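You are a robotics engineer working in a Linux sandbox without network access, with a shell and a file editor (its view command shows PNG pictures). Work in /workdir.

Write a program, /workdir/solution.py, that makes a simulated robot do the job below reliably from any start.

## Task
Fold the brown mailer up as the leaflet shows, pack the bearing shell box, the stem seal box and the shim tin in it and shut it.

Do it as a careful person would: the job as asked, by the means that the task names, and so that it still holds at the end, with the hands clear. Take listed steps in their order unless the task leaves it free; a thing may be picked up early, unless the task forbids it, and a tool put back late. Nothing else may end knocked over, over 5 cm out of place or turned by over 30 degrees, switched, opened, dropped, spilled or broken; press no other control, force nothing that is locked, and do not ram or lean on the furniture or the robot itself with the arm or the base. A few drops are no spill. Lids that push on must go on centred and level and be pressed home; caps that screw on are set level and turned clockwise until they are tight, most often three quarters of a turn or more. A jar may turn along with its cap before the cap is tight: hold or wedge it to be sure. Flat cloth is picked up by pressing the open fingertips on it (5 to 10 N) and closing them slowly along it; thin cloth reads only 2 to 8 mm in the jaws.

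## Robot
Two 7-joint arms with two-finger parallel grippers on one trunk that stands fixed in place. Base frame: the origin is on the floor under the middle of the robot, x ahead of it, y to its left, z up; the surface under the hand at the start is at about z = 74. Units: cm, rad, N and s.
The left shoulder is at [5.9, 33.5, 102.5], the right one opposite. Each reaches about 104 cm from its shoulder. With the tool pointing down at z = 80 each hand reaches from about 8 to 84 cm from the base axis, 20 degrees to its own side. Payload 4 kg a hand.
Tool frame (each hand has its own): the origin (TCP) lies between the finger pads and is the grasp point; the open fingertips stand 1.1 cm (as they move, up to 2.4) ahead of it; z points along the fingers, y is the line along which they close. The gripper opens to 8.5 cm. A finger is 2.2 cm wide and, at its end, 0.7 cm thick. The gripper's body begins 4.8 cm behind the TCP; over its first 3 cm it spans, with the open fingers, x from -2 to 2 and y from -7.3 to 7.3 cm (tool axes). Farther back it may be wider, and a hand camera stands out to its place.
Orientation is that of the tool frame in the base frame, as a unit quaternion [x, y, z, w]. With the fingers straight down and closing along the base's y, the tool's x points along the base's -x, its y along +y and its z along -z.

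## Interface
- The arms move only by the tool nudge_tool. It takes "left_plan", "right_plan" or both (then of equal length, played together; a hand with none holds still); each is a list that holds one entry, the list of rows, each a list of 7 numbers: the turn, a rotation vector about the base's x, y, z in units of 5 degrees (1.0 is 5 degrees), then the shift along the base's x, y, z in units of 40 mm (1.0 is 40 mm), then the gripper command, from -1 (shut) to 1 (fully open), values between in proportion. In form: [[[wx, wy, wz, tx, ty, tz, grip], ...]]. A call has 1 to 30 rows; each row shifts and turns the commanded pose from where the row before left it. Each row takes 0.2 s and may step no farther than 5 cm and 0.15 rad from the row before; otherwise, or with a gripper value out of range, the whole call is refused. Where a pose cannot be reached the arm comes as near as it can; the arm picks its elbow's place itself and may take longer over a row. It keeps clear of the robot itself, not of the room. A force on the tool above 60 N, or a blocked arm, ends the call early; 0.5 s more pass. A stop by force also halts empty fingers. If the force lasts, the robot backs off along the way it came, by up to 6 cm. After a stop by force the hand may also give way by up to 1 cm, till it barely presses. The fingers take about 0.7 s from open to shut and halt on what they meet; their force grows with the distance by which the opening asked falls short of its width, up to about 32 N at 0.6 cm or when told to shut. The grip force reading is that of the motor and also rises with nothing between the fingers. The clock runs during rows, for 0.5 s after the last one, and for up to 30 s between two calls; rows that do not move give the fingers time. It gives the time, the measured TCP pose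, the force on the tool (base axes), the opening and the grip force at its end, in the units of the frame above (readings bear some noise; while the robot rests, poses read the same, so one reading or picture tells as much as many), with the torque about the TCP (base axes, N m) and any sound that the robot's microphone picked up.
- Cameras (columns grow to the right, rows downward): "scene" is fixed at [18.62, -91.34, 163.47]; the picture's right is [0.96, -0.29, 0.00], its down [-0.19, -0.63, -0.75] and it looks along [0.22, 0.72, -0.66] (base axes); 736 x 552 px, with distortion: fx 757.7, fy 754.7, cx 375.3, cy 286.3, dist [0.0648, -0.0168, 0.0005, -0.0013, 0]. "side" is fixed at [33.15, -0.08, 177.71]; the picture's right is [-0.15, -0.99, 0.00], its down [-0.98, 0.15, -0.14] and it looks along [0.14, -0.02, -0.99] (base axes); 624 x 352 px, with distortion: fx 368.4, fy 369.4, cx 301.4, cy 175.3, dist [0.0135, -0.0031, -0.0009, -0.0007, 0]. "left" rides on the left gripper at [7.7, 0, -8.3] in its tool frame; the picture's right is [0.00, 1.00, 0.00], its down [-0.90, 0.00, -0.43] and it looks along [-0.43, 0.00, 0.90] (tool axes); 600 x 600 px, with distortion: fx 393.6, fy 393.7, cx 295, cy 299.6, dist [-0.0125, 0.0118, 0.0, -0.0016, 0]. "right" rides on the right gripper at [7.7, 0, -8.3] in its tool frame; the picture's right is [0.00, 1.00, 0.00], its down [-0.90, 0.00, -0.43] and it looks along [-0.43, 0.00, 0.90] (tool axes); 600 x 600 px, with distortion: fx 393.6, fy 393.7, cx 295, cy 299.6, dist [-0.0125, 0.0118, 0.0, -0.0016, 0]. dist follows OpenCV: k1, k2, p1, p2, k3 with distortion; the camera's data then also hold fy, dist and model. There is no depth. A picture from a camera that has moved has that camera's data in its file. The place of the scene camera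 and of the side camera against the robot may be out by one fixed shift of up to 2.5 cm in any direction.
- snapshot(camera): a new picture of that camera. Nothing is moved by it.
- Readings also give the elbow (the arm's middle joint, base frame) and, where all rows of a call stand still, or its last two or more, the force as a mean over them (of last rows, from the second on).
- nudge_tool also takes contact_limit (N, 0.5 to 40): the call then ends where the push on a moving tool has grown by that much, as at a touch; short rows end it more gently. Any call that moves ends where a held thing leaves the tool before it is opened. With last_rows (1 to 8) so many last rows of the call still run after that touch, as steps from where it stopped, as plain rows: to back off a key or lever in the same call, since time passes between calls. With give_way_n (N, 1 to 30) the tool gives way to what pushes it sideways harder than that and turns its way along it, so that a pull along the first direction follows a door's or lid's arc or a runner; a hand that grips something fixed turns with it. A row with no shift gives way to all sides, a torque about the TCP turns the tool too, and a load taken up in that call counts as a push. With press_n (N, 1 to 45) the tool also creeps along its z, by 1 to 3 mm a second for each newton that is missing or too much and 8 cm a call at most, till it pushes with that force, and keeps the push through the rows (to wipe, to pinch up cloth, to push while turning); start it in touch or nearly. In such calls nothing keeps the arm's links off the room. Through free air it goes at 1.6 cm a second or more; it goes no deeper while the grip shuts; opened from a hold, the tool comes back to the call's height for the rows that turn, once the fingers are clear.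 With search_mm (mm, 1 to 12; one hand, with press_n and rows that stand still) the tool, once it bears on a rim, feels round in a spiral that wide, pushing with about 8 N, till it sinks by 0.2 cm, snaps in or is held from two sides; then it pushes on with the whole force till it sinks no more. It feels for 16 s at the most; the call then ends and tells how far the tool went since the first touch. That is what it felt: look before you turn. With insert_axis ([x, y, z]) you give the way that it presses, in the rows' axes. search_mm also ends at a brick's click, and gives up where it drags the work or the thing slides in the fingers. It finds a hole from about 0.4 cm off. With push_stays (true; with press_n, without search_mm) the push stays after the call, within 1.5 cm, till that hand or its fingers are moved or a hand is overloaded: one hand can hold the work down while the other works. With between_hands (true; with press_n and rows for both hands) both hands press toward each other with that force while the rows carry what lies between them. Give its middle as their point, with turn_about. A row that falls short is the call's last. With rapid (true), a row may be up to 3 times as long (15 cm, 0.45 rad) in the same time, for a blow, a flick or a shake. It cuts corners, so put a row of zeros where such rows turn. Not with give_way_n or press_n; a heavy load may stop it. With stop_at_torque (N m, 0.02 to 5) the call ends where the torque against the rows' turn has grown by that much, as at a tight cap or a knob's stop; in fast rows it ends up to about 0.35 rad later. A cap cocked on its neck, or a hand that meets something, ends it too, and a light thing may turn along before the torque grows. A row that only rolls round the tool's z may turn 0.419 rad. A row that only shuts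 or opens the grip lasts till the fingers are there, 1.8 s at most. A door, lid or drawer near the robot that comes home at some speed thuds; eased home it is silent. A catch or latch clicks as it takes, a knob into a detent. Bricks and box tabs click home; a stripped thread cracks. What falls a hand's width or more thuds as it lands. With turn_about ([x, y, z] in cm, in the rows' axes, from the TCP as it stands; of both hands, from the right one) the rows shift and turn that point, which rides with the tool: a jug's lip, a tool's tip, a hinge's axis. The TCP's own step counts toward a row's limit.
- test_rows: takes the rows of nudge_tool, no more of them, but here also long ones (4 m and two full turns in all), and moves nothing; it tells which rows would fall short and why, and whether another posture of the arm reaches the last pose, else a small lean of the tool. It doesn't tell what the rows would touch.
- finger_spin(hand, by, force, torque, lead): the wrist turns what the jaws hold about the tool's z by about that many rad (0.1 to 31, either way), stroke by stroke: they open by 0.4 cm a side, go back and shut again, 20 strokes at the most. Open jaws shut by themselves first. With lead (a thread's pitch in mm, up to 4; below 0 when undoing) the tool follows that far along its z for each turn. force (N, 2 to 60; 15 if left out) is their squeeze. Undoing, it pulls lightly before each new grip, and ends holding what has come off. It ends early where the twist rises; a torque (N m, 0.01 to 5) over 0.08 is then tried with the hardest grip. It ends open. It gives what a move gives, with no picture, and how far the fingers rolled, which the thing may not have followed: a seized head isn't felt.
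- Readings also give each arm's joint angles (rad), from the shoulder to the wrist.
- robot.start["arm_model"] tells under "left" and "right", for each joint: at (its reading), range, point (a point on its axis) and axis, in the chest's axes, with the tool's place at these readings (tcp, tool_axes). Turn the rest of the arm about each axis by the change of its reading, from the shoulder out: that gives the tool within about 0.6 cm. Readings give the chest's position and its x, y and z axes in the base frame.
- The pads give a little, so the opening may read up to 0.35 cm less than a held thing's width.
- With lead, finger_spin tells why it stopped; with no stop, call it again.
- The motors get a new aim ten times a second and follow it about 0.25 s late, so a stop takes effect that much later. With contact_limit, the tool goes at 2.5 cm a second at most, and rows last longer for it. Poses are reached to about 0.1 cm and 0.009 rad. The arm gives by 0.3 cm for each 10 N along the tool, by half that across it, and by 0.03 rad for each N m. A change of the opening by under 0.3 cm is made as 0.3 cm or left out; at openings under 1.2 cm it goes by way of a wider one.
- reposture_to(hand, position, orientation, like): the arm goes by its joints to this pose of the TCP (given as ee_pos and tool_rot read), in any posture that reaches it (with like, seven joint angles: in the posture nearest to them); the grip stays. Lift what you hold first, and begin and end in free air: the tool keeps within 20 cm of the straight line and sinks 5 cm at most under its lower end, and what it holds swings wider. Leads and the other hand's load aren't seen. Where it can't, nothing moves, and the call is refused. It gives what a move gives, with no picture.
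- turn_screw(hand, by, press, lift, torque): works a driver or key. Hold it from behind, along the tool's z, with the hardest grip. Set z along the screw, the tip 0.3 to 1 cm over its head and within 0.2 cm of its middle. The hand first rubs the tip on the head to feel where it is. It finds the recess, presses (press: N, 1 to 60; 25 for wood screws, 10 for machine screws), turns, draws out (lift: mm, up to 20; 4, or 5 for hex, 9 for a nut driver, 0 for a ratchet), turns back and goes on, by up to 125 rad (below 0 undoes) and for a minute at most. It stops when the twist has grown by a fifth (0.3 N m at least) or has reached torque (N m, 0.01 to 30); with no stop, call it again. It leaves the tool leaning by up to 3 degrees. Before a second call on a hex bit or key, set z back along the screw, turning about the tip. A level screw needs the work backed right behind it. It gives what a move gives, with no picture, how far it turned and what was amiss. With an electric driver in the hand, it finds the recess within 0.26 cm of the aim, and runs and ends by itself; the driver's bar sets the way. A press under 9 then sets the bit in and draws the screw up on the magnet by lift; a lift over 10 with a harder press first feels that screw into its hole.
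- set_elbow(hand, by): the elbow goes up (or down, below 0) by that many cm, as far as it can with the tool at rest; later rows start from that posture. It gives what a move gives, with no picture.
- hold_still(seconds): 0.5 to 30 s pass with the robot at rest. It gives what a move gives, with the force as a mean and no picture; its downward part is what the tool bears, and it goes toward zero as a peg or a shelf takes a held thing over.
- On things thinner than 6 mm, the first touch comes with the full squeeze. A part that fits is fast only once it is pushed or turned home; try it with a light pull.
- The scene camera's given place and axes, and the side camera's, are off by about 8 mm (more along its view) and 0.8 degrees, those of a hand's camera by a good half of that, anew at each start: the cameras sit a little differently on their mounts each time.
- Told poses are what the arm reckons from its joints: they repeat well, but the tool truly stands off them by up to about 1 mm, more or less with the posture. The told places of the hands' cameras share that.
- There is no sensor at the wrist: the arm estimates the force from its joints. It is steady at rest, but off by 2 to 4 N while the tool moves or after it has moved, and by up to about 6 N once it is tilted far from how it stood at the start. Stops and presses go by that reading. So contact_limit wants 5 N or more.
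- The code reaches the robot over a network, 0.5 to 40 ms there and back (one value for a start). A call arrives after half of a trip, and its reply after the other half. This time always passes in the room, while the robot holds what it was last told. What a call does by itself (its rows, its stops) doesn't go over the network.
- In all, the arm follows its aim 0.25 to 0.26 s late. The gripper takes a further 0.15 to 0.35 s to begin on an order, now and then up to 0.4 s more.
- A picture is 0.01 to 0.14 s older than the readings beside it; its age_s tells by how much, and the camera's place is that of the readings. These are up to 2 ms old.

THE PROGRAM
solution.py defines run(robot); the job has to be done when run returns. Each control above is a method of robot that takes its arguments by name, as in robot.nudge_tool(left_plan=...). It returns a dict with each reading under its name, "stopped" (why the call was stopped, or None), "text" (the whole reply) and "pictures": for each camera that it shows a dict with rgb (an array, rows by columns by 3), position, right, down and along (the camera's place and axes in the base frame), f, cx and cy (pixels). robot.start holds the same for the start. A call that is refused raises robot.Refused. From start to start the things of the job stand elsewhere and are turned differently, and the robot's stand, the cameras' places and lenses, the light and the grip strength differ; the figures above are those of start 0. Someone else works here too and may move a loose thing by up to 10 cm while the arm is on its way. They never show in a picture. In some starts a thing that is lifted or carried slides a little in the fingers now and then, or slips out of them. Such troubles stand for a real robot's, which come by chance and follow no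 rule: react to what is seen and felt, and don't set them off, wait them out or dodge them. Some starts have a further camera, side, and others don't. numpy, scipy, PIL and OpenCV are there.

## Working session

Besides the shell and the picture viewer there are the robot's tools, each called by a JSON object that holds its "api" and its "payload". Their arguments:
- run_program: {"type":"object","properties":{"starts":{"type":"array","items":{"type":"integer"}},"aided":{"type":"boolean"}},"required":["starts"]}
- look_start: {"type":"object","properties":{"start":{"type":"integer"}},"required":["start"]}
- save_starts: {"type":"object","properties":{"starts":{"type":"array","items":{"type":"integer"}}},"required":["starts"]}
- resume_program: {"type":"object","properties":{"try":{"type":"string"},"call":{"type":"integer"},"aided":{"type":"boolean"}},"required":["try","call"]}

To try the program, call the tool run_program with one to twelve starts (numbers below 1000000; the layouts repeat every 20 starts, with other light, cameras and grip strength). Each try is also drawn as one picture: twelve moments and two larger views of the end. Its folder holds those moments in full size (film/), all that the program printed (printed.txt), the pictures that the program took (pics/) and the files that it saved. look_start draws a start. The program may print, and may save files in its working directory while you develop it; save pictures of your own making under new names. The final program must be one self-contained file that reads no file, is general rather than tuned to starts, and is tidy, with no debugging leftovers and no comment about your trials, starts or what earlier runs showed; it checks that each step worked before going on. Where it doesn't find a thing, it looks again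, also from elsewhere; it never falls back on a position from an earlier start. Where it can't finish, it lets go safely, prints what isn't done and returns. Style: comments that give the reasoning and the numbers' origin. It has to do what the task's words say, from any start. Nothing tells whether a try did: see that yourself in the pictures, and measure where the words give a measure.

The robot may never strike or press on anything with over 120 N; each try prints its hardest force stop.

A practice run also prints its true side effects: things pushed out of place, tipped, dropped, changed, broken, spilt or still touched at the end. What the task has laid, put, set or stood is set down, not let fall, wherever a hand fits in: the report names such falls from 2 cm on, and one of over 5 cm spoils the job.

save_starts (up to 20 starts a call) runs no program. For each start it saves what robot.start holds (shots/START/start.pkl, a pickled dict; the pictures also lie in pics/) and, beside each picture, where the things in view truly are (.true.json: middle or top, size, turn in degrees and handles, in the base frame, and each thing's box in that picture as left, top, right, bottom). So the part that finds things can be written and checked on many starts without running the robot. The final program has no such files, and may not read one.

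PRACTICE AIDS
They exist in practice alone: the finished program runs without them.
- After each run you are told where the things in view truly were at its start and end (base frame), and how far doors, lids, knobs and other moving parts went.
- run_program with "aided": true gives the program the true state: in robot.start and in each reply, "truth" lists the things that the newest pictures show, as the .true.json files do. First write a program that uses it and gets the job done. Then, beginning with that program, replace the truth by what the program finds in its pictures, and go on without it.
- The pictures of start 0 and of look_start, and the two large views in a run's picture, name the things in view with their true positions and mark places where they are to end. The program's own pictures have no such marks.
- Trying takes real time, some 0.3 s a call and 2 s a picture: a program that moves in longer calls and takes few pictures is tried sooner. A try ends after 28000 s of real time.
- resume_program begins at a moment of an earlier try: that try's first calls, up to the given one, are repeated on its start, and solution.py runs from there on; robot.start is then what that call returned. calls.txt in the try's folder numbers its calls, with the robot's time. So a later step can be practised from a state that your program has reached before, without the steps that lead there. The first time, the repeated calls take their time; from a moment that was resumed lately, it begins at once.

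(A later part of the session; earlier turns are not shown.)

```bash
cd /workdir; ls; ls src dev runs | head -150; wc -l src/*.py; cat dev/log.sh; cat dev/mk.sh
```

```text
__pycache__
dev
pics
runs
shots
solution.py
src
start0
dev:
a.png
b.png
c_job_v1.py
c_job_v2.py
c_job_v3.py
common.py
dry.py
edge.py
grip.py
kin.py
lay.py
lib0.py
lib1.py
log.sh
mk.sh
ortho.py
scenes0.png
scenes1.png
sh2.py
sheet.py
summ.py
t1.py
top.py
top2.py

runs:
002_start0
003_start8
004_start8
005_start8
006_start8
007_start8
008_start8
009_start0
010_start0
011_start1
012_start1
013_start1
014_start1
015_start1
016_start1
017_start8
018_start8
019_start8
020_start8
021_start8
022_start10
022_start13
023_start13
024_start3
024_start8
025_start8
026_start8
027_start8
028_start8
029_start8
030_start8
031_start8
032_start8
033_start8
034_start8
035_start8
036_start8
037_start8
038_start8
039_start8
040_start8
041_start8
042_start8
043_start8
044_start8
045_start8
046_start8
047_start8
048_start21
048_start23
048_start24
048_start30
048_start32
048_start35
048_start36
048_start38
049_start24
050_start8
051_start8
052_start8
053_start8
054_start8
055_start8
056_start8
057_start41
057_start43
057_start44
057_start52
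057_start55
057_start56
058_start44
059_start44
060_start44
061_start44
062_start44
063_start55
064_start41
064_start43
064_start52
064_start55
064_start56
065_start41
065_start43
065_start46
065_start50
065_start58

src:
a_motion.py
b_sight.py
c_job.py
z_dev.py
  242 src/a_motion.py
   37 src/b_sight.py
  609 src/c_job.py
   91 src/z_dev.py
  979 total
#!/bin/bash
# prints the newest run's log(s) compactly
cd /workdir/runs; n=$(ls | tail -1 | cut -d_ -f1); for d in ${1:-$n}_*; do echo "#### $d"; cut -c1-190 $d/log.txt | sed 's/joints.*call/call/' | awk '/^ +call/{printf " %s %s",$1,$2; next} {printf "\n%s",$0}' | grep -v '^$' | grep -v "${2:-zzzz}"; done
#!/bin/bash
cd /workdir; cat src/a_*.py src/b_*.py src/c_*.py src/z_dev.py - 2>/dev/null > solution.py; python3 -m py_compile solution.py
```

```bash
cd /workdir; cat src/a_motion.py
```

```text
import re

import cv2
import numpy as np
from scipy.spatial.transform import Rotation

LEFT, RIGHT = 1, -1              # a hand is named by the sign of y on its side
NAME = {LEFT: 'left', RIGHT: 'right'}
TABLE = 74.0
TIP = 2.41                       # the shut fingertips stand this far ahead of the TCP
SHUT, OPEN = 0.0, 8.5
X, Y, Z = np.eye(3)


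class Failed(Exception):
    """A step could not be done or did not hold."""


def vec(*v):
    return np.array(v, float)


def sin(deg):
    return np.sin(np.radians(deg))


def cos(deg):
    return np.cos(np.radians(deg))


def turn(axis, deg):
    return Rotation.from_rotvec(np.radians(deg) * np.asarray(axis, float)).as_matrix()


def leaning(lean_x, lean_y):
    return Rotation.from_rotvec(np.radians([-lean_y, lean_x, 0])).as_matrix()


def attitude(yaw, lean_x=0.0, lean_y=0.0):
    """Tool axes of a hand that points down, is turned by yaw (0: its camera faces the robot)
    and then leans its wrist by so many degrees towards +x and +y."""
    return leaning(lean_x, lean_y) @ turn(Z, yaw) @ np.diag([-1.0, 1.0, -1.0])


def attitude_angles(axes, hand):
    """Inverse of attitude(). The wrist's range is a full turn about 130 degrees inwards."""
    up = -axes[:, 2]
    flat = max(np.hypot(up[0], up[1]), 1e-9)
    lean = np.degrees(np.arctan2(flat, up[2])) * up[:2] / flat
    camera = leaning(*lean).T @ axes[:, 0]
    yaw = np.degrees(np.arctan2(-camera[1], -camera[0]))
    return vec((yaw - 130 * hand + 180) % 360 - 180 + 130 * hand, *lean)


class Pose:
    """Where the shut fingertips are (or would be), the tool's axes and the jaws' opening."""

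    def __init__(self, tip, axes, gap=SHUT):
        self.tip, self.axes, self.gap = np.array(tip, float), axes, gap

    def shifted(self, by):
        return Pose(self.tip + by, self.axes, self.gap)

    def backed(self, by):
        return self.shifted(-by * self.axes[:, 2])

    def opened(self, gap):
        return Pose(self.tip, self.axes, gap)

    def turned(self, point, axis, deg):
        rot = turn(axis, deg)
        return Pose(point + rot @ (self.tip - point), rot @ self.axes, self.gap)

    def mirrored(self, side):
        """Poses are written for the left side; this gives them for the side asked."""
        flip = np.diag([1.0, side, 1.0])
        return Pose(flip @ self.tip, flip @ self.axes @ flip, self.gap)


def pose(x, y, z, yaw=0.0, lean_x=0.0, lean_y=0.0, gap=SHUT):
    return Pose((x, y, z), attitude(yaw, lean_x, lean_y), gap)


class Frame:
    """A place on the table: origin on the table top, turned by yaw about the vertical."""

    def __init__(self, x, y, yaw, z=TABLE):
        self.origin, self.yaw, self.rot = vec(x, y, z), yaw, turn(Z, yaw)

    def point(self, p):
        return self.origin + np.asarray(p, float) @ self.rot.T

    def local(self, p):
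        return (np.asarray(p, float) - self.origin) @ self.rot

    def __call__(self, p, side=LEFT):
        p = p.mirrored(side)
        return Pose(self.point(p.tip), self.rot @ p.axes, p.gap)


# Corners of the shut fingertips in tool axes: 2.2 by 1.5 cm at the end, 2.7 thick from 0.6 cm up.
TIP_CORNERS = np.array([(x, s * y, z) for x in (-1.1, 1.1) for s in (-1, 1) for y, z in ((.75, 0), (1.35, -.6))])


def touching(point, normal, axes):
    """The pose at which the shut fingertips just touch a card whose middle plane passes through point."""
    return Pose(point + normal * (.15 + np.max(-TIP_CORNERS @ axes.T @ normal)), axes)


def astride(point, normal, axes, across, stop=None):
    """One finger touches the card at point. The other, which lies from it in the direction across,
    is opened till its pad is at stop along that direction."""
    corners = np.vstack([TIP_CORNERS, [(-1.1, 0, 0), (1.1, 0, 0)]]) @ axes.T
    tip = point + normal * (.15 + np.max(-corners[corners @ across < .1 + 1.1 * abs(axes[:, 0] @ across)] @ normal))
    gap = 0.0 if stop is None else stop - tip @ across
    return Pose(tip + gap / 2 * across, axes, gap).backed(-shortening(gap))


def shortening(gap):
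    """The fingers swing on links, so their tips draw back as they open: 1.3 cm when fully open."""
    return 1.3 * (gap / OPEN) ** 2.5


def from_shoulder(hand, point):
    return point - vec(5.9, 33.5 * hand, 102.5)


def stretch(hand, p):
    """From the shoulder to the wrist, which is 33.4 cm behind the fingertips (arm_model)."""
    return np.linalg.norm(from_shoulder(hand, p.backed(33.4).tip))


class Arms:
    """Turns lists of poses into rows for nudge_tool and keeps track of what was commanded."""

    def __init__(self, robot):
        self.robot, self.reply = robot, robot.start
        self.heard, self.holding = '', {}
        self.aim = {hand: self.measured(hand) for hand in NAME}

    def read(self, hand, what):
        return np.array(self.reply[NAME[hand] + '_' + what], float)

    def gap(self, hand):
        return float(self.read(hand, 'finger_gap'))

    def measured(self, hand, gap=None):
        axes = Rotation.from_quat(self.read(hand, 'tool_rot')).as_matrix()
        if gap is None:
            gap = min(OPEN, self.gap(hand)) if self.gap(hand) > .6 else SHUT
        return Pose(self.read(hand, 'ee_pos') + TIP * axes[:, 2], axes, gap)

    def rows(self, plans, step, swing):
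        """Cuts the legs between the poses into rows; gives them and the pose that each ends at."""
        rows, ends = {hand: [] for hand in plans}, {hand: [self.aim[hand]] for hand in plans}
        for i in range(max(len(plan) for plan in plans.values())):
            legs = {}
            for hand, plan in plans.items():
                goal = plan[min(i, len(plan) - 1)]
                start, end = (np.r_[p.tip, attitude_angles(p.axes, hand)] for p in (ends[hand][-1], goal))
                legs[hand] = start, end - start, goal.gap
            count = max(max(np.linalg.norm(d[:3]) / step, np.linalg.norm(d[3:]) / swing) for _, d, _ in legs.values())
            count = max(1, int(np.ceil(count - 1e-6)))
            for hand, (start, change, gap) in legs.items():
                for k in range(1, count + 1):
                    old, new = ends[hand][-1], pose(*(start + change * k / count), gap)
                    spin = Rotation.from_matrix(new.axes @ old.axes.T).as_rotvec()
                    shift = new.backed(TIP).tip - old.backed(TIP).tip
                    rows[hand].append(np.r_[np.degrees(spin) / 5, shift / 4, 2 * gap / OPEN - 1].tolist())
                    ends[hand].append(new)
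        return rows, {hand: poses[1:] for hand, poses in ends.items()}

    def move(self, plans, step=3.0, swing=7.0, **options):
        """Takes each hand through its poses, all in step, at most step cm and swing degrees a row
        (0.2 s). Returns whether the move was cut short by a touch."""
        grazed = 0
        while plans:
            rows, ends = self.rows(plans, step, swing)
            done = min(30, *(len(r) for r in rows.values()))
            done = min(done, D.chunk)  #D
            self.reply = self.robot.nudge_tool(
                **{NAME[hand] + '_plan': [rows[hand][:done]] for hand in plans}, **options)
            self.heard += ' '.join(re.findall(r'heard: (.*)', self.reply['text']))
            stop = self.reply['stopped'] or ''
            short = re.search(r'out of reach[^(]*?row (\d+)', self.reply['text'])
            for hand in plans:
                self.aim[hand] = ends[hand][done - 1]
                if stop or short or 'press_n' in options:
                    self.aim[hand] = self.measured(hand, self.aim[hand].gap)
            D.step(self, plans)  #D
            if short:
                # A row or two that graze a joint's limit do no harm; more means that the path is barred.
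                done, grazed = int(short.group(1)), grazed + 1
                if grazed > 3:
                    raise Failed('a pose was out of reach')
            elif 'left the tool' in stop:
                print('  LEFT THE TOOL', stop, self.holding, [self.gap(h) for h in NAME]) if self.holding else 0  #D
                self.check_holds()
                # This is also told of jaws that were only shut on themselves.
                row = re.search(r'row (\d+)', stop)
                done = int(row.group(1)) if row else done
            elif stop and 'contact_limit' in options:
                return True
            elif stop:
                raise Failed('a move was stopped: ' + stop)
            plans = {hand: poses[done:] for hand, poses in ends.items() if poses[done:]}
        self.check_holds()
        return False

    def check_holds(self):
        for hand, width in list(self.holding.items()):
            if self.gap(hand) < max(width / 2, width - .6):
                del self.holding[hand]
                raise Failed('the %s hand lost what it held' % NAME[hand])

    def go(self, hand, *poses, **options):
        return self.move({hand: list(poses)}, **options)

    def grip(self, hand, gap):
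        self.holding.pop(hand, None)
        self.go(hand, *[self.aim[hand].opened(gap)] * 4)

    def take(self, hand, width):
        """Shuts the fingers and tells whether they have something of this width between them."""
        self.grip(hand, SHUT)
        if abs(self.gap(hand) - width) < min(.6, width / 2):
            self.holding[hand] = width
        return hand in self.holding

    def press(self, hand, newtons=24):
        """Bears down and keeps doing so while the other hand works."""
        self.go(hand, *[self.aim[hand]] * 4, press_n=newtons, push_stays=True)

    def wait(self, seconds):
        self.reply = self.robot.hold_still(seconds=seconds)

    def unwind(self, hand, p):
        """Goes to p by the joints: elbow up and out, the wrist wound so that it can turn inwards."""
        self.reply = self.robot.reposture_to(
            hand=NAME[hand], position=p.backed(TIP).tip.tolist(),
            orientation=Rotation.from_matrix(p.axes).as_quat().tolist(), like=[-.35, .45, -.85, 1.5, .35, 1.35, 2.6])
        self.aim[hand] = self.measured(hand, self.aim[hand].gap)
```

```bash
cd /workdir; cat src/c_job.py
```

```text
def way(angle):
    """The direction in the x-z plane at this angle above +x."""
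    return vec(cos(angle), 0, sin(angle))


def distance_to(p, x_range, half_y):
    return np.hypot(max(x_range[0] - p[0], p[0] - x_range[1], 0), max(abs(p[1]) - half_y, 0))


def bearing(hand, point):
    out = from_shoulder(hand, point)
    return np.degrees(np.arctan2(out[1], out[0]))


def front_hold(y, lean, angle):
    """The fingers on both faces of the front wall, which stands at this angle, down to half its height."""
    return pose(-HALF_X, y, 3.5, 90, 0, lean).turned(vec(-HALF_X, 0, CARD / 2), Y, angle - 90)


def on_back_ear(tilt, angle):
    """The pinch on the left back ear while the blank is tipped about its right edge by tilt and the
    back wall stands at angle. The ear's own crease is bent so that the hand keeps off the table."""
    along, camera = -vec(sin(25), cos(25), 0), vec(cos(25), -sin(25), 0)
    grasp = Pose((9.8, 11.7, CARD / 2), np.c_[camera, np.cross(along, camera), along])
    flex = np.interp(angle, (0, 50, 90, 120, 155), (0, 15, 0, -10, -36))
    return (grasp.turned(vec(0, 10, CARD / 2), X, flex).turned(vec(HALF_X, 0, CARD / 2), Y, -angle)
            .turned(vec(0, -25, 0), X, tilt))


def on_side_wall(slant, wall, roll, lean=0.0, outer=None, out=4.0):
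    """One finger touches the inner wall, out cm from its crease, when the outer wall stands at wall and
    the two creases of its top add up to roll. The other finger is opened to y = outer."""
    def across(angle):
        return vec(0, cos(angle), sin(angle))

    axes, normal = attitude(0, -slant, lean), across(wall + roll - 90)
    point = vec(slant / 8 - 1.6, HALF_Y, CARD / 2) + WALL * across(wall) + TOP * across(wall + roll / 2)
    point += out * across(wall + roll)
    finger = touching(point, normal, axes)
    if wall + roll > 180:
        finger = Pose(point + normal * CARD / 2 + 1.1 * sin(slant) * Z, axes)
    gap = 0 if outer is None else outer - finger.tip[1]
    return finger.shifted(gap / 2 * Y).backed(-shortening(gap)).opened(gap)


class Hold:
    """A way to take a thing: the width between the jaws and the hand's pose in the thing's frame."""

    def __init__(self, frame, width, lean, offset):
        self.frame, self.width = frame, width
        far = lean < -20
        self.pose = pose(-offset, 0, .9 if far else .35, 0, lean, gap=min(width + 2.4, OPEN))
        self.pose = self.pose.backed(-shortening(width) * far)

    def at(self, frame=None, height=0.0):
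        return (frame or self.frame)(self.pose).shifted(height * Z)


class Job:
    def __init__(self, robot):
        self.arms = Arms(robot)
        self.sight = Sight(robot, self.arms)
        self.items = self.sight.items
        self.goal = self.station = self.back_hand = self.flat_route = self.route = self.holder = None

    @property
    def box(self):
        return self.sight.box

    @property
    def angles(self):
        return self.sight.angles

    # ---------------------------------------------------------------- looking and planning

    def rest(self, hand):
        x, y = self.box.origin[:2]
        return pose(max(x - 7, 36), y + 20 * hand, TABLE + 27, 0, 0, 22 * hand)

    def clear(self, *hands):
        self.arms.move({hand: [self.rest(hand)] for hand in hands or NAME})

    def look(self, *hands, **expected):
        self.clear(*hands)
        self.sight.follow(hands or tuple(NAME), expected)

    def survey(self):
        arms, sight = self.arms, self.sight
        for hand in NAME:
            arms.unwind(hand, pose(46, 24 * hand, TABLE + 28))
        for p in (pose(36, 22, TABLE + 28, 0, 5), pose(56, 28, TABLE + 28, 0, -20)):
            arms.move({hand: [p.mirrored(hand)] for hand in NAME})
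            sight.gather()
        sight.find_blank()
        middle = Frame(*self.box.origin[:2], 0)
        arms.move({hand: [middle(pose(0, 17, 22, 90), hand)] for hand in NAME})
        sight.gather()
        self.clear()
        sight.gather()
        sight.calibrate()

    def overhang_missing(self):
        return self.box.point((-HALF_X - WALL, 4 * np.sign(self.box.yaw), 0))[0] - (self.sight.edge - 2.2)

    def plan(self):
        x, y, yaw = *self.box.origin[:2], self.box.yaw
        dragged = x - max(self.overhang_missing(), 0)
        path = [on_back_ear(20, 0).backed(9).shifted(8 * Z)] + [on_back_ear(0, a) for a in range(50, 156, 15)]
        options = []
        for hand in NAME:
            for turned in hand * np.arange(-4, 36, 2):
                for along in (dragged, x + 2):
                    reach = [stretch(hand, Frame(along, y, turned)(p, hand)) for p in path]
                    miss = max(32 - min(reach), max(reach) - 70, 0)
                    options.append((10 * miss + abs(turned - yaw) + along - dragged, hand, along, turned))
        _, self.back_hand, along, turned = min(options)
        self.station = Frame(along, y, turned)
        self.goal = Frame(max(45, self.sight.edge + 9), np.clip(y, -8, 2), 0)
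        marks = vec(x, y, yaw), vec(dragged, y, yaw), vec(along, y, turned)
        self.flat_route = [Frame(*p) for a, b in zip(marks, marks[1:]) for p in np.linspace(a, b, 6)]
        self.route = [Frame(*p) for drift in (vec(0, 0, 3 * self.back_hand), vec(-2, 0, -9 * self.back_hand))
                      for p in np.linspace(marks[2] + drift, vec(*self.goal.origin[:2], 0), 6)]
        print('plan', marks, self.goal.origin, self.back_hand, min(options)[0])  #D

    # ---------------------------------------------------------------- the three things

    def hand_for(self, point):
        return LEFT if point[1] > self.box.origin[1] else RIGHT

    def holds(self, item, hand, far=False):
        """The ways in which the hand can take the item, the least turn of the wrist first."""
        (x, y, _), ahead = item.at.origin, bearing(hand, item.at.origin)
        if far:
            sides = [(t, w) for t, w in ((0, item.size[1]), (90, item.size[0])) if w < OPEN - 1]
            turns = [(0 if item.round else (item.at.yaw + t - ahead + 90) % 180 - 90, w) for t, w in sides]
            holds = [Hold(Frame(x, y, ahead + t), w, -35, 0) for t, w in sorted(turns, key=lambda t: abs(t[0]))]
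        else:
            turns = (20, 90, 160) if item.round else [(hand * (item.at.yaw - ahead) + 5) % 180 - 5]
            holds = [Hold(Frame(x, y, ahead + hand * t), item.size[1], item.lean, item.offset) for t in turns]
        return [h for h in holds if all(28 < stretch(hand, h.at(height=z)) < 71.5 for z in (0, 6))]

    def above(self, hand, p):
        while stretch(hand, p) > 70:
            p = p.shifted(-turn(Z, bearing(hand, p.tip)) @ X)
        return p

    def pick(self, item, far=False):
        arms, hand = self.arms, self.hand_for(item.at.origin)
        height = 17
        for _ in range(8):
            holds = self.holds(item, hand, far)
            if not holds:
                break
            before = item.at
            arms.go(hand, self.above(hand, holds[0].at(height=height)))
            if not self.sight.spot(item, hand):
                break
            if height > 6 or np.linalg.norm(item.at.origin - before.origin) > 1.5:
                height = 6
                continue
            hold = holds[0]
            twist = 0 if item.round else (item.at.yaw - before.yaw + 90) % 180 - 90
            hold.frame = Frame(*item.at.origin[:2], hold.frame.yaw + twist)
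            arms.go(hand, hold.at(height=5), hold.at(height=2))
            if not arms.go(hand, hold.at(), step=.5, contact_limit=8) and arms.take(hand, hold.width):
                print('  picked', item.name, arms.gap(hand))  #D
                return hand, hold
            arms.grip(hand, hold.pose.gap)
            arms.go(hand, arms.aim[hand].shifted(5 * Z))
            height = 17
        raise Failed('could not take the ' + item.name)

    def carry(self, hand, *poses):
        self.arms.go(hand, *[p.opened(SHUT) for p in poses], step=2.5, swing=6)

    def set_down(self, hand, hold, at, room):
        arms = self.arms
        self.carry(hand, hold.at(at, 2))
        touch = arms.go(hand, hold.at(at, -.1).opened(SHUT), step=.4, contact_limit=8)
        print('  set', touch, arms.aim[hand].tip - hold.at(at).tip, arms.gap(hand))  #D
        arms.grip(hand, min(hold.width + room, OPEN))
        arms.go(hand, arms.aim[hand].shifted(3 * Z), step=1.5)

    def room_at(self, item, point):
        room = min([distance_to(f.local(point), (-6.3, 6.3), 25) for f in self.flat_route + self.route] +
                   [distance_to(f.local(point), (-13.1, 31.4), 15.8) + 1 for f in self.flat_route] +
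                   [distance_to(f.local(point), (-7, 8), 15.8) for f in self.route] + [99]) - item.radius
        return min(room - 1, distance_to(self.goal.local(point), (6, 8), 15.3) - 13.5)

    def make_room(self, item):
        hand = self.hand_for(item.at.origin)
        far = not self.holds(item, hand)
        if self.room_at(item, item.at.origin) > 0 and not far:
            return
        spots = []
        for point in self.sight.bare_spots():
            reach = np.linalg.norm(from_shoulder(hand, point)[:2])
            apart = min(np.linalg.norm(point - i.at.origin) for i in self.items if i is not item)
            if self.hand_for(point) == hand and 38 + 14 * far < reach < 66 and apart > 10:
                room = self.room_at(item, point)
                spots.append((min(room, 1.5) - .02 * np.linalg.norm(point - item.at.origin), *point[:2]))
        if not spots:
            return
        _, x, y = max(spots)
        print('park', item.name, item.at.origin, '->', x, y, self.room_at(item, vec(x, y, TABLE)))  #D
        to = Frame(x, y, bearing(hand, vec(x, y, TABLE)) + 20 * hand * (not far))
        hand, hold = self.pick(item, far)
        self.carry(hand, hold.at(height=2.8), hold.at(to, 2.8))
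        self.set_down(hand, hold, to, 2.4)
        self.arms.go(hand, self.above(hand, hold.at(to, 12)))
        item.at = to
        self.sight.spot(item, hand)
        self.clear(hand)

    def pack(self, item):
        arms, box = self.arms, self.box
        hand, hold = self.pick(item)
        x, y = item.slot
        first = np.clip(y, -1.8, 1.8)

        def place(along, aside, yaw, z=TABLE):
            return Frame(*self.box.point((along, aside, 0))[:2], yaw, z)

        start = box.local(hold.frame.origin)
        path = [hold.at(height=2.8)]
        if start[0] > 0:
            path += [hold.at(place(along, max(hand * start[1], 27) * hand, hold.frame.yaw), 2.8) for along in (start[0], -2)]
        self.carry(hand, *path, hold.at(place(-2, 19 * hand, box.yaw), 2.8))
        self.look(-hand)
        box = self.box
        inside = place(x, first, box.yaw, TABLE + CARD)
        self.carry(hand, hold.at(place(-2, 16 * hand, box.yaw), 9.5), hold.at(inside, 9.2))
        self.set_down(hand, hold, inside, .7)
        if y != first:
            side = np.sign(y)

            def pushing(to, z):
                return box(pose(x, to - side * (item.size[1] / 2 + 1.35), z, 0, item.lean))

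            arms.grip(hand, SHUT)
            arms.go(hand, pushing(first - .5 * side, 3.5), pushing(first - .5 * side, 2.4))
            arms.go(hand, pushing(first - .5 * side, .9), pushing(y, .9), step=.5, contact_limit=8)
            arms.go(hand, pushing(y - .5 * side, .9))
        arms.go(hand, arms.aim[hand].shifted(10 * Z))
        item.at = place(x, y, box.yaw, TABLE + CARD)
        self.sight.spot(item, hand)
        self.look()
        print('  in box', item.name, self.box.local(item.at.origin), item.at.yaw - self.box.yaw)  #D

    # ---------------------------------------------------------------- holding the mailer

    def take_front(self, hand, y, lean, angle=None, to=None):
        """Pinches the front wall, sets it to angle and slides the mailer to the place asked."""
        arms, box, now = self.arms, self.box, np.clip(self.angles['front'], 78, 89)
        angle = angle or now
        hold = front_hold(y, lean, now).opened(4.5)
        over = hold.backed(5)
        arms.go(hand, box(over.shifted(vec(-5, 0, 6)), hand), box(over, hand))
        if arms.go(hand, box(hold, hand), step=.5, contact_limit=10) or not arms.take(hand, CARD):
            raise Failed('the fingers missed the front wall')
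        hold = front_hold(y, lean, angle)
        arms.go(hand, box(hold, hand), swing=3)
        self.holder = hand, arms.aim[hand]
        if to and (np.linalg.norm(to.origin - box.origin) > 1 or abs(to.yaw - box.yaw) > 2):
            lifted = hold.shifted(.4 * Z)
            arms.go(hand, box(lifted, hand), to(lifted, hand), to(hold, hand), step=1, swing=3)
            self.sight.box = box = to
            self.holder = hand, arms.aim[hand]
        self.look(-hand, front=angle)
        seen = self.box.local(box.origin)
        if abs(seen[0]) > .8 or abs(seen[1]) > 2 or abs(self.box.yaw - box.yaw) > 3:
            raise Failed('the mailer is not where the fingers should have brought it')
        self.sight.box = Frame(*box.point((0, -seen[1], 0))[:2], box.yaw)
        return front_hold(y + hand * seen[1], lean, angle)

    def let_go(self, hand):
        self.holder = None
        self.arms.grip(hand, 4)
        over = self.arms.aim[hand].backed(5)
        self.arms.go(hand, over, over.shifted(self.box.rot @ vec(-5, 0, 6)), self.rest(hand))

    def press_floor(self, hand, hold, newtons):
        """Puts the fingertips on the floor's far half and looks whether the blank is still there."""
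        arms, box = self.arms, self.box
        arms.go(hand, box(hold.backed(12), hand), box(hold.backed(.4), hand))
        arms.press(hand, newtons)
        self.look(-hand)
        if np.linalg.norm(self.box.origin - box.origin) > 1.5:
            raise Failed('the blank has been moved')

    # ---------------------------------------------------------------- folding

    def front_wall(self):
        arms = self.arms
        # The end of the wall that is nearer to the table's edge is lifted.
        end = 4 * np.sign(self.box.yaw)
        hand = LEFT if self.box.origin[1] < 0 else RIGHT
        holder = -hand
        lean = -20
        axes = attitude(90, lean)
        up, face = -axes[:, 2], vec(cos(lean), 0, -sin(lean))
        hinge = vec(-HALF_X, end * hand, CARD / 2)

        def pushing(angle, inside=0.0):
            along, outward = way(180 - angle), way(270 - angle)
            if angle < 90 + lean:
                p = Pose(hinge + WALL * along + .15 * outward - 2 * up + (inside - 1.35) * face, axes)
            else:
                p = touching(hinge + 5.2 * along, outward, axes)
            return self.box(p, hand)

        hold = pose(4, 2 - end * hand, CARD, 90, 10)
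        for _ in range(5):
            need = self.overhang_missing()
            if need < .4:
                break
            self.press_floor(holder, hold, 12)
            arms.go(holder, arms.aim[holder].shifted(-X * min(2 * need, 8)), step=.7, press_n=12)
            arms.go(holder, arms.aim[holder].backed(8))
            self.look()
        self.press_floor(holder, hold, 24)
        arms.go(hand, pushing(0, -.8).backed(14), pushing(0, -.8).backed(3.5))
        if arms.go(hand, pushing(0, -.8), step=.5, contact_limit=8):
            raise Failed('the fingers did not get past the edge of the front wall')
        arms.go(hand, pushing(0, .3), step=.3)
        arms.go(hand, *[pushing(a, .3) for a in (5, 10, 15, 20, 30, 40, 50, 60, *range(70, 146, 15))], pushing(148), step=.8)
        arms.wait(5)
        D.show('held', self.box)
        arms.go(hand, *[pushing(a) for a in (130, 110, 90, 75)], step=1.5)
        arms.move({h: [arms.aim[h].backed(14)] for h in NAME})
        self.clear(holder)
        self.look(front=81)

    def back_wall(self):
        arms, hand = self.arms, self.back_hand
        holder = -hand
        hold = self.take_front(holder, 3, 0, to=self.station)
        box = self.box

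        def holding(tilt):
            return box(hold.turned(vec(0, 25, 0), X, -tilt), holder)

        def turning(tilt, angle):
            return box(on_back_ear(tilt, angle), hand)

        arms.go(holder, *[holding(t) for t in (5, 10, 15, 20)], step=1, swing=2.5)
        start = turning(20, 0).opened(5)
        arms.go(hand, start.backed(9).shifted(8 * Z), start.backed(7), start)
        if not arms.take(hand, CARD):
            raise Failed('the fingers missed the back ear')
        path = np.linspace((20, 0), (0, 50), 11)[1:]
        arms.move({hand: [turning(*p) for p in path], holder: [holding(p[0]) for p in path]}, step=1, swing=3)
        self.let_go(holder)
        arms.go(hand, *[turning(0, a) for a in (*range(60, 121, 10), 128, 136, 143, 150, 155)], step=1, swing=4)
        arms.wait(5)
        D.show('held', box)
        back = [turning(0, 120).turned(box.point((HALF_X, 0, CARD / 2)), box.rot @ Y, a) for a in (15, 30, 33)]
        arms.go(hand, *[turning(0, a) for a in (145, 135, 120)], *back, step=1, swing=4)
        arms.grip(hand, 3)
        arms.go(hand, arms.aim[hand].backed(7), arms.aim[hand].backed(10).shifted(8 * Z))
        self.look(back=86)

    def square_up(self):
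        hand = LEFT if self.box.origin[1] < 0 else RIGHT
        self.take_front(hand, 4, 8, to=self.goal)
        self.let_go(hand)
        self.look(front=81)

    def ears(self, hand):
        arms = self.arms
        self.take_front(-hand, 5, 15, 86, self.goal)
        box = self.box
        for end in (1, -1):
            up, inward = vec(end * cos(85), 0, sin(85)), vec(-end * sin(85), 0, cos(85))
            hinge = vec(end * HALF_X, 10, CARD / 2) + 3.2 * up

            def pushing(angle):
                part = np.clip(angle / 90, 0, 1)
                axes = attitude(0, -15 * part, 55 - 15 * part) if end > 0 else attitude(0, 0, 15)
                along, outward = cos(angle) * Y + sin(angle) * inward, sin(angle) * Y - cos(angle) * inward
                return box(touching(hinge + 4 * along, outward, axes), hand)

            start = pushing(-40 if end > 0 else -25)
            arms.go(hand, start.backed(8).shifted(6 * Z), start.backed(6), start)
            arms.go(hand, *[pushing(a) for a in range(-15, 151, 15)], step=1.2)
            arms.wait(4.5)
            D.show('deep', box)
            arms.go(hand, *[pushing(a) for a in (135, 120, 100, 80, 65)], pushing(65).backed(9), step=1.5)
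            if end > 0:
                arms.go(hand, box(pose(-2, 24, 14, 0, 0, 25), hand))
        self.clear(hand)
        self.let_go(-hand)
        self.look(front=81, back=78, **{side('front ear', hand): 84, side('back ear', hand): 84})
        self.arms.move({h: [self.rest(h).shifted(12 * X)] for h in NAME})
        self.sight.follow(tuple(NAME), {})
        self.clear()

    def raise_side(self, hand):
        arms, holder = self.arms, -hand
        hold = self.take_front(holder, 5, 15, 89, self.goal)
        box = self.box

        def holding(tilt):
            return box(hold.turned(vec(0, HALF_Y + CARD / 2, 0), X, -tilt), holder)

        arms.go(holder, holding(9.5), holding(19), step=1, swing=2.5)
        path = [box(on_side_wall(5, *p), hand) for p in ((22, 14, 62), (45, 24, 46), (65, 32, 35), (85, 40, 30))]
        under = path[0]
        arms.go(hand, under.shifted(box.rot @ vec(0, 12 * hand, 8)), under.shifted(box.rot @ vec(0, 9 * hand, 0)), under)
        arms.go(holder, holding(9.5), holding(0), step=1, swing=2.5)
        arms.go(hand, *path[1:], step=1.2)
        arms.wait(2)
        arms.go(hand, path[2], path[1], path[1].backed(8), self.rest(hand), step=2)
        self.let_go(holder)
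        self.look(front=82, **{side('outer', hand): 45, side('top', hand): 7})

    def right_back_wall(self, hand):
        arms, box, axes = self.arms, self.box, attitude(0, 15, 50)

        def pushing(angle):
            return box(touching(vec(HALF_X, 7.5, CARD / 2) + 5.3 * way(angle), way(angle - 90), axes), hand)

        arms.go(hand, pushing(55).backed(22), pushing(55))
        arms.go(hand, pushing(70), pushing(80), pushing(93), step=.6)
        arms.wait(7)
        arms.go(hand, pushing(65), pushing(65).backed(22), step=2)

    def roll_side(self, hand):
        arms, holder = self.arms, -hand
        self.take_front(holder, 5, 15, 88, self.goal)
        box = self.box
        if self.angles[side('outer', holder)] < 80:
            self.right_back_wall(hand)
        D.show('hold', box)

        def pushing(wall, roll, lean=0, *more):
            return box(on_side_wall(25 - lean / 2, wall, roll, lean, *more), hand)

        def clamping(z, y=10.0, gap=SHUT):
            return box(pose(1.5, y, z, 0, -25, 0, gap), hand)

        arms.go(hand, pushing(35, 15, 40).backed(8), pushing(35, 15, 40))
        arms.go(hand, pushing(50, 24, 35), pushing(65, 32, 28), pushing(80, 42, 10), pushing(85, 58), step=1)
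        arms.go(hand, *[pushing(85, 58, 0, y) for y in np.linspace(9.3, 12.6, 7)])
        arms.go(hand, pushing(86, 76, 0, 12.5), pushing(86, 94, 0, 12.4), pushing(86, 112, 0, 12.1), step=.4)
        arms.heard = ''
        arms.go(hand, *[pushing(87, r, 0, y) for r, y in np.linspace((116, 11.9), (132, 11.1), 6)],
                *[pushing(89, r, 0, y, d) for r, y, d in np.linspace((135, 11.05, 4.2), (158, 10.7, 6), 8)])
        D.show('158', box)
        for _ in range(3):
            arms.go(hand, *[clamping(2, y, gap) for y, gap in np.linspace((9.2, 2.4), (10, 0), 5)], *[clamping(2)] * 4)
            D.show('%.2f' % arms.gap(hand), box)
            arms.go(hand, clamping(0), step=.2, contact_limit=24)
            D.show('down %.2f %s' % (arms.gap(hand), box.local(arms.measured(hand).tip)), box)
            arms.go(hand, clamping(1.8), *[clamping(1.8, 10.1, 1.4)] * 4)
            arms.go(hand, clamping(-.7, 10.1, 1.4), step=.2, contact_limit=28)
            D.show('palm %.2f %s' % (arms.gap(hand), box.local(arms.measured(hand).tip)), box)
            arms.go(hand, clamping(2, 10, 2.4))
            if 'click' in arms.heard:
                break
        arms.grip(hand, 3)
        arms.go(hand, arms.aim[hand].backed(9), self.rest(hand))
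        self.let_go(holder)
        self.look(front=89, back=88, **{side(part, hand): 90 for part in ('outer', 'top', 'inner', 'front ear', 'back ear')})

    def flap(self, hand, deep=115):
        arms, box = self.arms, self.box
        crease = vec(HALF_X + .2, 0, 19.02)
        grasp = Pose(crease + (0, 6, 3), attitude(270, 0, 90))

        def folded(angle):
            return box(grasp.turned(crease, Y, -angle), hand)

        start = folded(0).opened(5)
        arms.go(hand, box(pose(0, 26, 26, 180, 0, 45), hand), start.backed(12), start)
        if not arms.take(hand, CARD):
            raise Failed('the fingers missed the tuck flap')
        arms.go(hand, *[folded(a) for a in np.linspace(0, deep, 13)[1:]], swing=5)
        arms.wait(4)
        arms.go(hand, *[folded(a) for a in np.linspace(deep, .6 * deep, 6)[1:]], swing=5)
        arms.grip(hand, 3)
        arms.go(hand, arms.aim[hand].backed(12).opened(SHUT))

    def wing(self, hand, deep=159):
        arms, box = self.arms, self.box
        axes = attitude(90, 0, 65)

        def pushing(angle, stop=None):
            along, outward = vec(-sin(angle), cos(angle), 0), vec(cos(angle), sin(angle), 0)
            return box(astride(vec(HALF_X, 9.2, 12.5) + 4 * along, outward, axes, X, stop), hand)

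        arms.go(hand, pushing(-20).backed(10), pushing(-20))
        arms.go(hand, *[pushing(a) for a in (0, 15, 30, 45, 60, 75, 88)], step=1)
        arms.go(hand, *[pushing(88, x) for x in np.linspace(2.5, 7, 6)])
        arms.go(hand, *[pushing(a, x) for a, x in np.linspace((92, 7), (deep, 6.4), 12)], step=.4)
        D.show('deep', box)
        arms.wait(4)
        arms.go(hand, *[pushing(a, x) for a, x in np.linspace((deep, 6.4), (80, 7), 6)], pushing(80, 7).backed(10).opened(SHUT))
        self.clear(hand)

    def lid_flaps(self, hand):
        self.take_front(-hand, 3, 5, 89, self.goal)
        if hand == LEFT:
            self.flap(hand)
        self.wing(hand)
        self.let_go(-hand)
        self.look(flap=65, **{side('wing', hand): 90})

    def shut_lid(self):
        arms, box = self.arms, self.box
        hand = LEFT if box.origin[1] > 0 else RIGHT
        holder = -hand
        hinge = vec(HALF_X, 0, CARD / 2 + WALL)

        def between(near, far):
            span = far - near
            gap = np.linalg.norm(span)
            p = pose(*(near + far) / 2, 90, -np.degrees(np.arctan2(span[2], span[0])), gap=gap)
            return box(p.backed(-shortening(gap)), hand)

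        def on_flap(lid, flap, down):
            return hinge + 11.95 * way(90 + lid) + down * way(90 + lid + flap) + CARD / 2 * way(lid + flap)

        def on_lid(lid):
            return hinge + np.interp(lid, (10, 55), (10.9, 7.65)) * way(90 + lid) + CARD / 2 * way(lid)

        stop = box(touching(vec(HALF_X + .1, 3, 5), X, attitude(0, 12, 63)), holder)
        arms.go(holder, stop.backed(20).shifted(box.rot @ vec(1, 0, 3)), stop.shifted(box.rot @ X), stop)
        near, far = on_flap(10, 84, 4.2), on_lid(10)
        wide = between(near, far + 2.5 * X)
        arms.go(hand, wide.shifted(box.rot @ vec(1, 20 * hand, 7)), wide.shifted(box.rot @ vec(1, 0, 7)), wide.shifted(box.rot @ vec(1, 0, 3)))
        arms.go(hand, wide, step=.7)
        arms.go(hand, *[between(near, p) for p in np.linspace(far + 2.5 * X, far, 6)])
        D.show('caught', box)
        for part in (((22, 86, 4.2), (35, 88, 4.2)), ((45, 93, 4.2), (51, 104, 4.2)), ((57, 113, 4.2), (64, 110, 3.8)),
                     ((70, 106, 3.1), (75, 102, 2.2))):
            arms.go(hand, *[between(on_flap(*p), on_lid(p[0])) for p in part], step=.5)
            D.show('%d g%.2f/%.2f' % (part[-1][0], arms.gap(hand), arms.aim[hand].gap), box)
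            if arms.gap(hand) > arms.aim[hand].gap + .6:
                raise Failed('wedged')
        arms.go(hand, *[between(on_lid(75) - g * way(15), on_lid(75)) for g in np.linspace(4.5, 8, 6)])
        arms.go(hand, *[between(on_lid(lid) - 8 * way(15), on_lid(lid)) for lid in (80, 86, 90, 92)], step=.5)
        arms.wait(6)
        D.show('held', box)
        arms.move({h: [arms.aim[h].backed(14)] for h in NAME})
        self.look(lid=89, flap=90)

    # ---------------------------------------------------------------- the whole job

    def back_off(self):
        """Lets go of everything, the hand that holds the mailer last, and clears the hands."""
        arms = self.arms
        holder, level = self.holder or (RIGHT, None)
        for hand in (-holder, holder):
            arms.aim[hand] = arms.measured(hand, arms.aim[hand].gap)
            width = arms.holding.pop(hand, 0)
            if width > 1:
                now = arms.aim[hand]
                arms.go(hand, now.shifted((TABLE + .3 - now.tip[2]) * Z), step=.5, contact_limit=8)
            if hand == holder and level and width:
                arms.go(hand, level, step=1, swing=3)
            if arms.gap(hand) > .15:
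                arms.grip(hand, min(arms.gap(hand) + (1 if width > 1 else 2.5), OPEN))
            if np.linalg.norm(arms.aim[hand].tip - self.rest(hand).tip) > 2:
                away = self.above(hand, arms.aim[hand].backed(10))
                arms.go(hand, away, self.above(hand, away.shifted(max(TABLE + 20 - away.tip[2], 0) * Z)), step=2)
        self.holder = None
        self.look()

    def attempt(self, what, step, done=lambda: True, tries=3):
        """Does a step, again if it broke off or the pictures afterwards do not show it done."""
        D.mark(what)
        for _ in range(tries):
            try:
                step()
                if done():
                    return
                print('%s: not done yet' % what)
            except Failed as why:
                print('%s: %s' % (what, why))
                self.back_off()
        raise Failed(what)

    def folded(self, least, *creases):
        return lambda: all(self.angles[crease] > least for crease in creases)

    def do(self):
        self.survey()
        self.plan()
        for item in self.items:
            self.attempt('making room', lambda: self.make_room(item))
        self.attempt('the front wall', self.front_wall, self.folded(65, 'front'))
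        self.attempt('the back wall', self.back_wall, self.folded(65, 'back'))
        self.attempt('squaring the mailer up', self.square_up)
        for hand in NAME:
            self.attempt(side('ears', hand), lambda: self.ears(hand),
                         self.folded(55, side('front ear', hand), side('back ear', hand)))
        for hand in NAME:
            self.attempt('raising the ' + side('wall', hand), lambda: self.raise_side(hand), self.folded(25, side('outer', hand)))
        for hand in NAME:
            self.attempt('rolling the ' + side('wall', hand), lambda: self.roll_side(hand), self.folded(80, side('outer', hand)))
        self.flat_route = self.route = []
        for item in self.items:
            self.attempt('packing the ' + item.name, lambda: self.pack(item), tries=5)
        for hand in NAME:
            self.attempt(side('wing', hand), lambda: self.lid_flaps(hand), self.folded(75, side('wing', hand)))
        self.attempt('shutting the lid', self.shut_lid, self.folded(80, 'lid'), tries=1)
```

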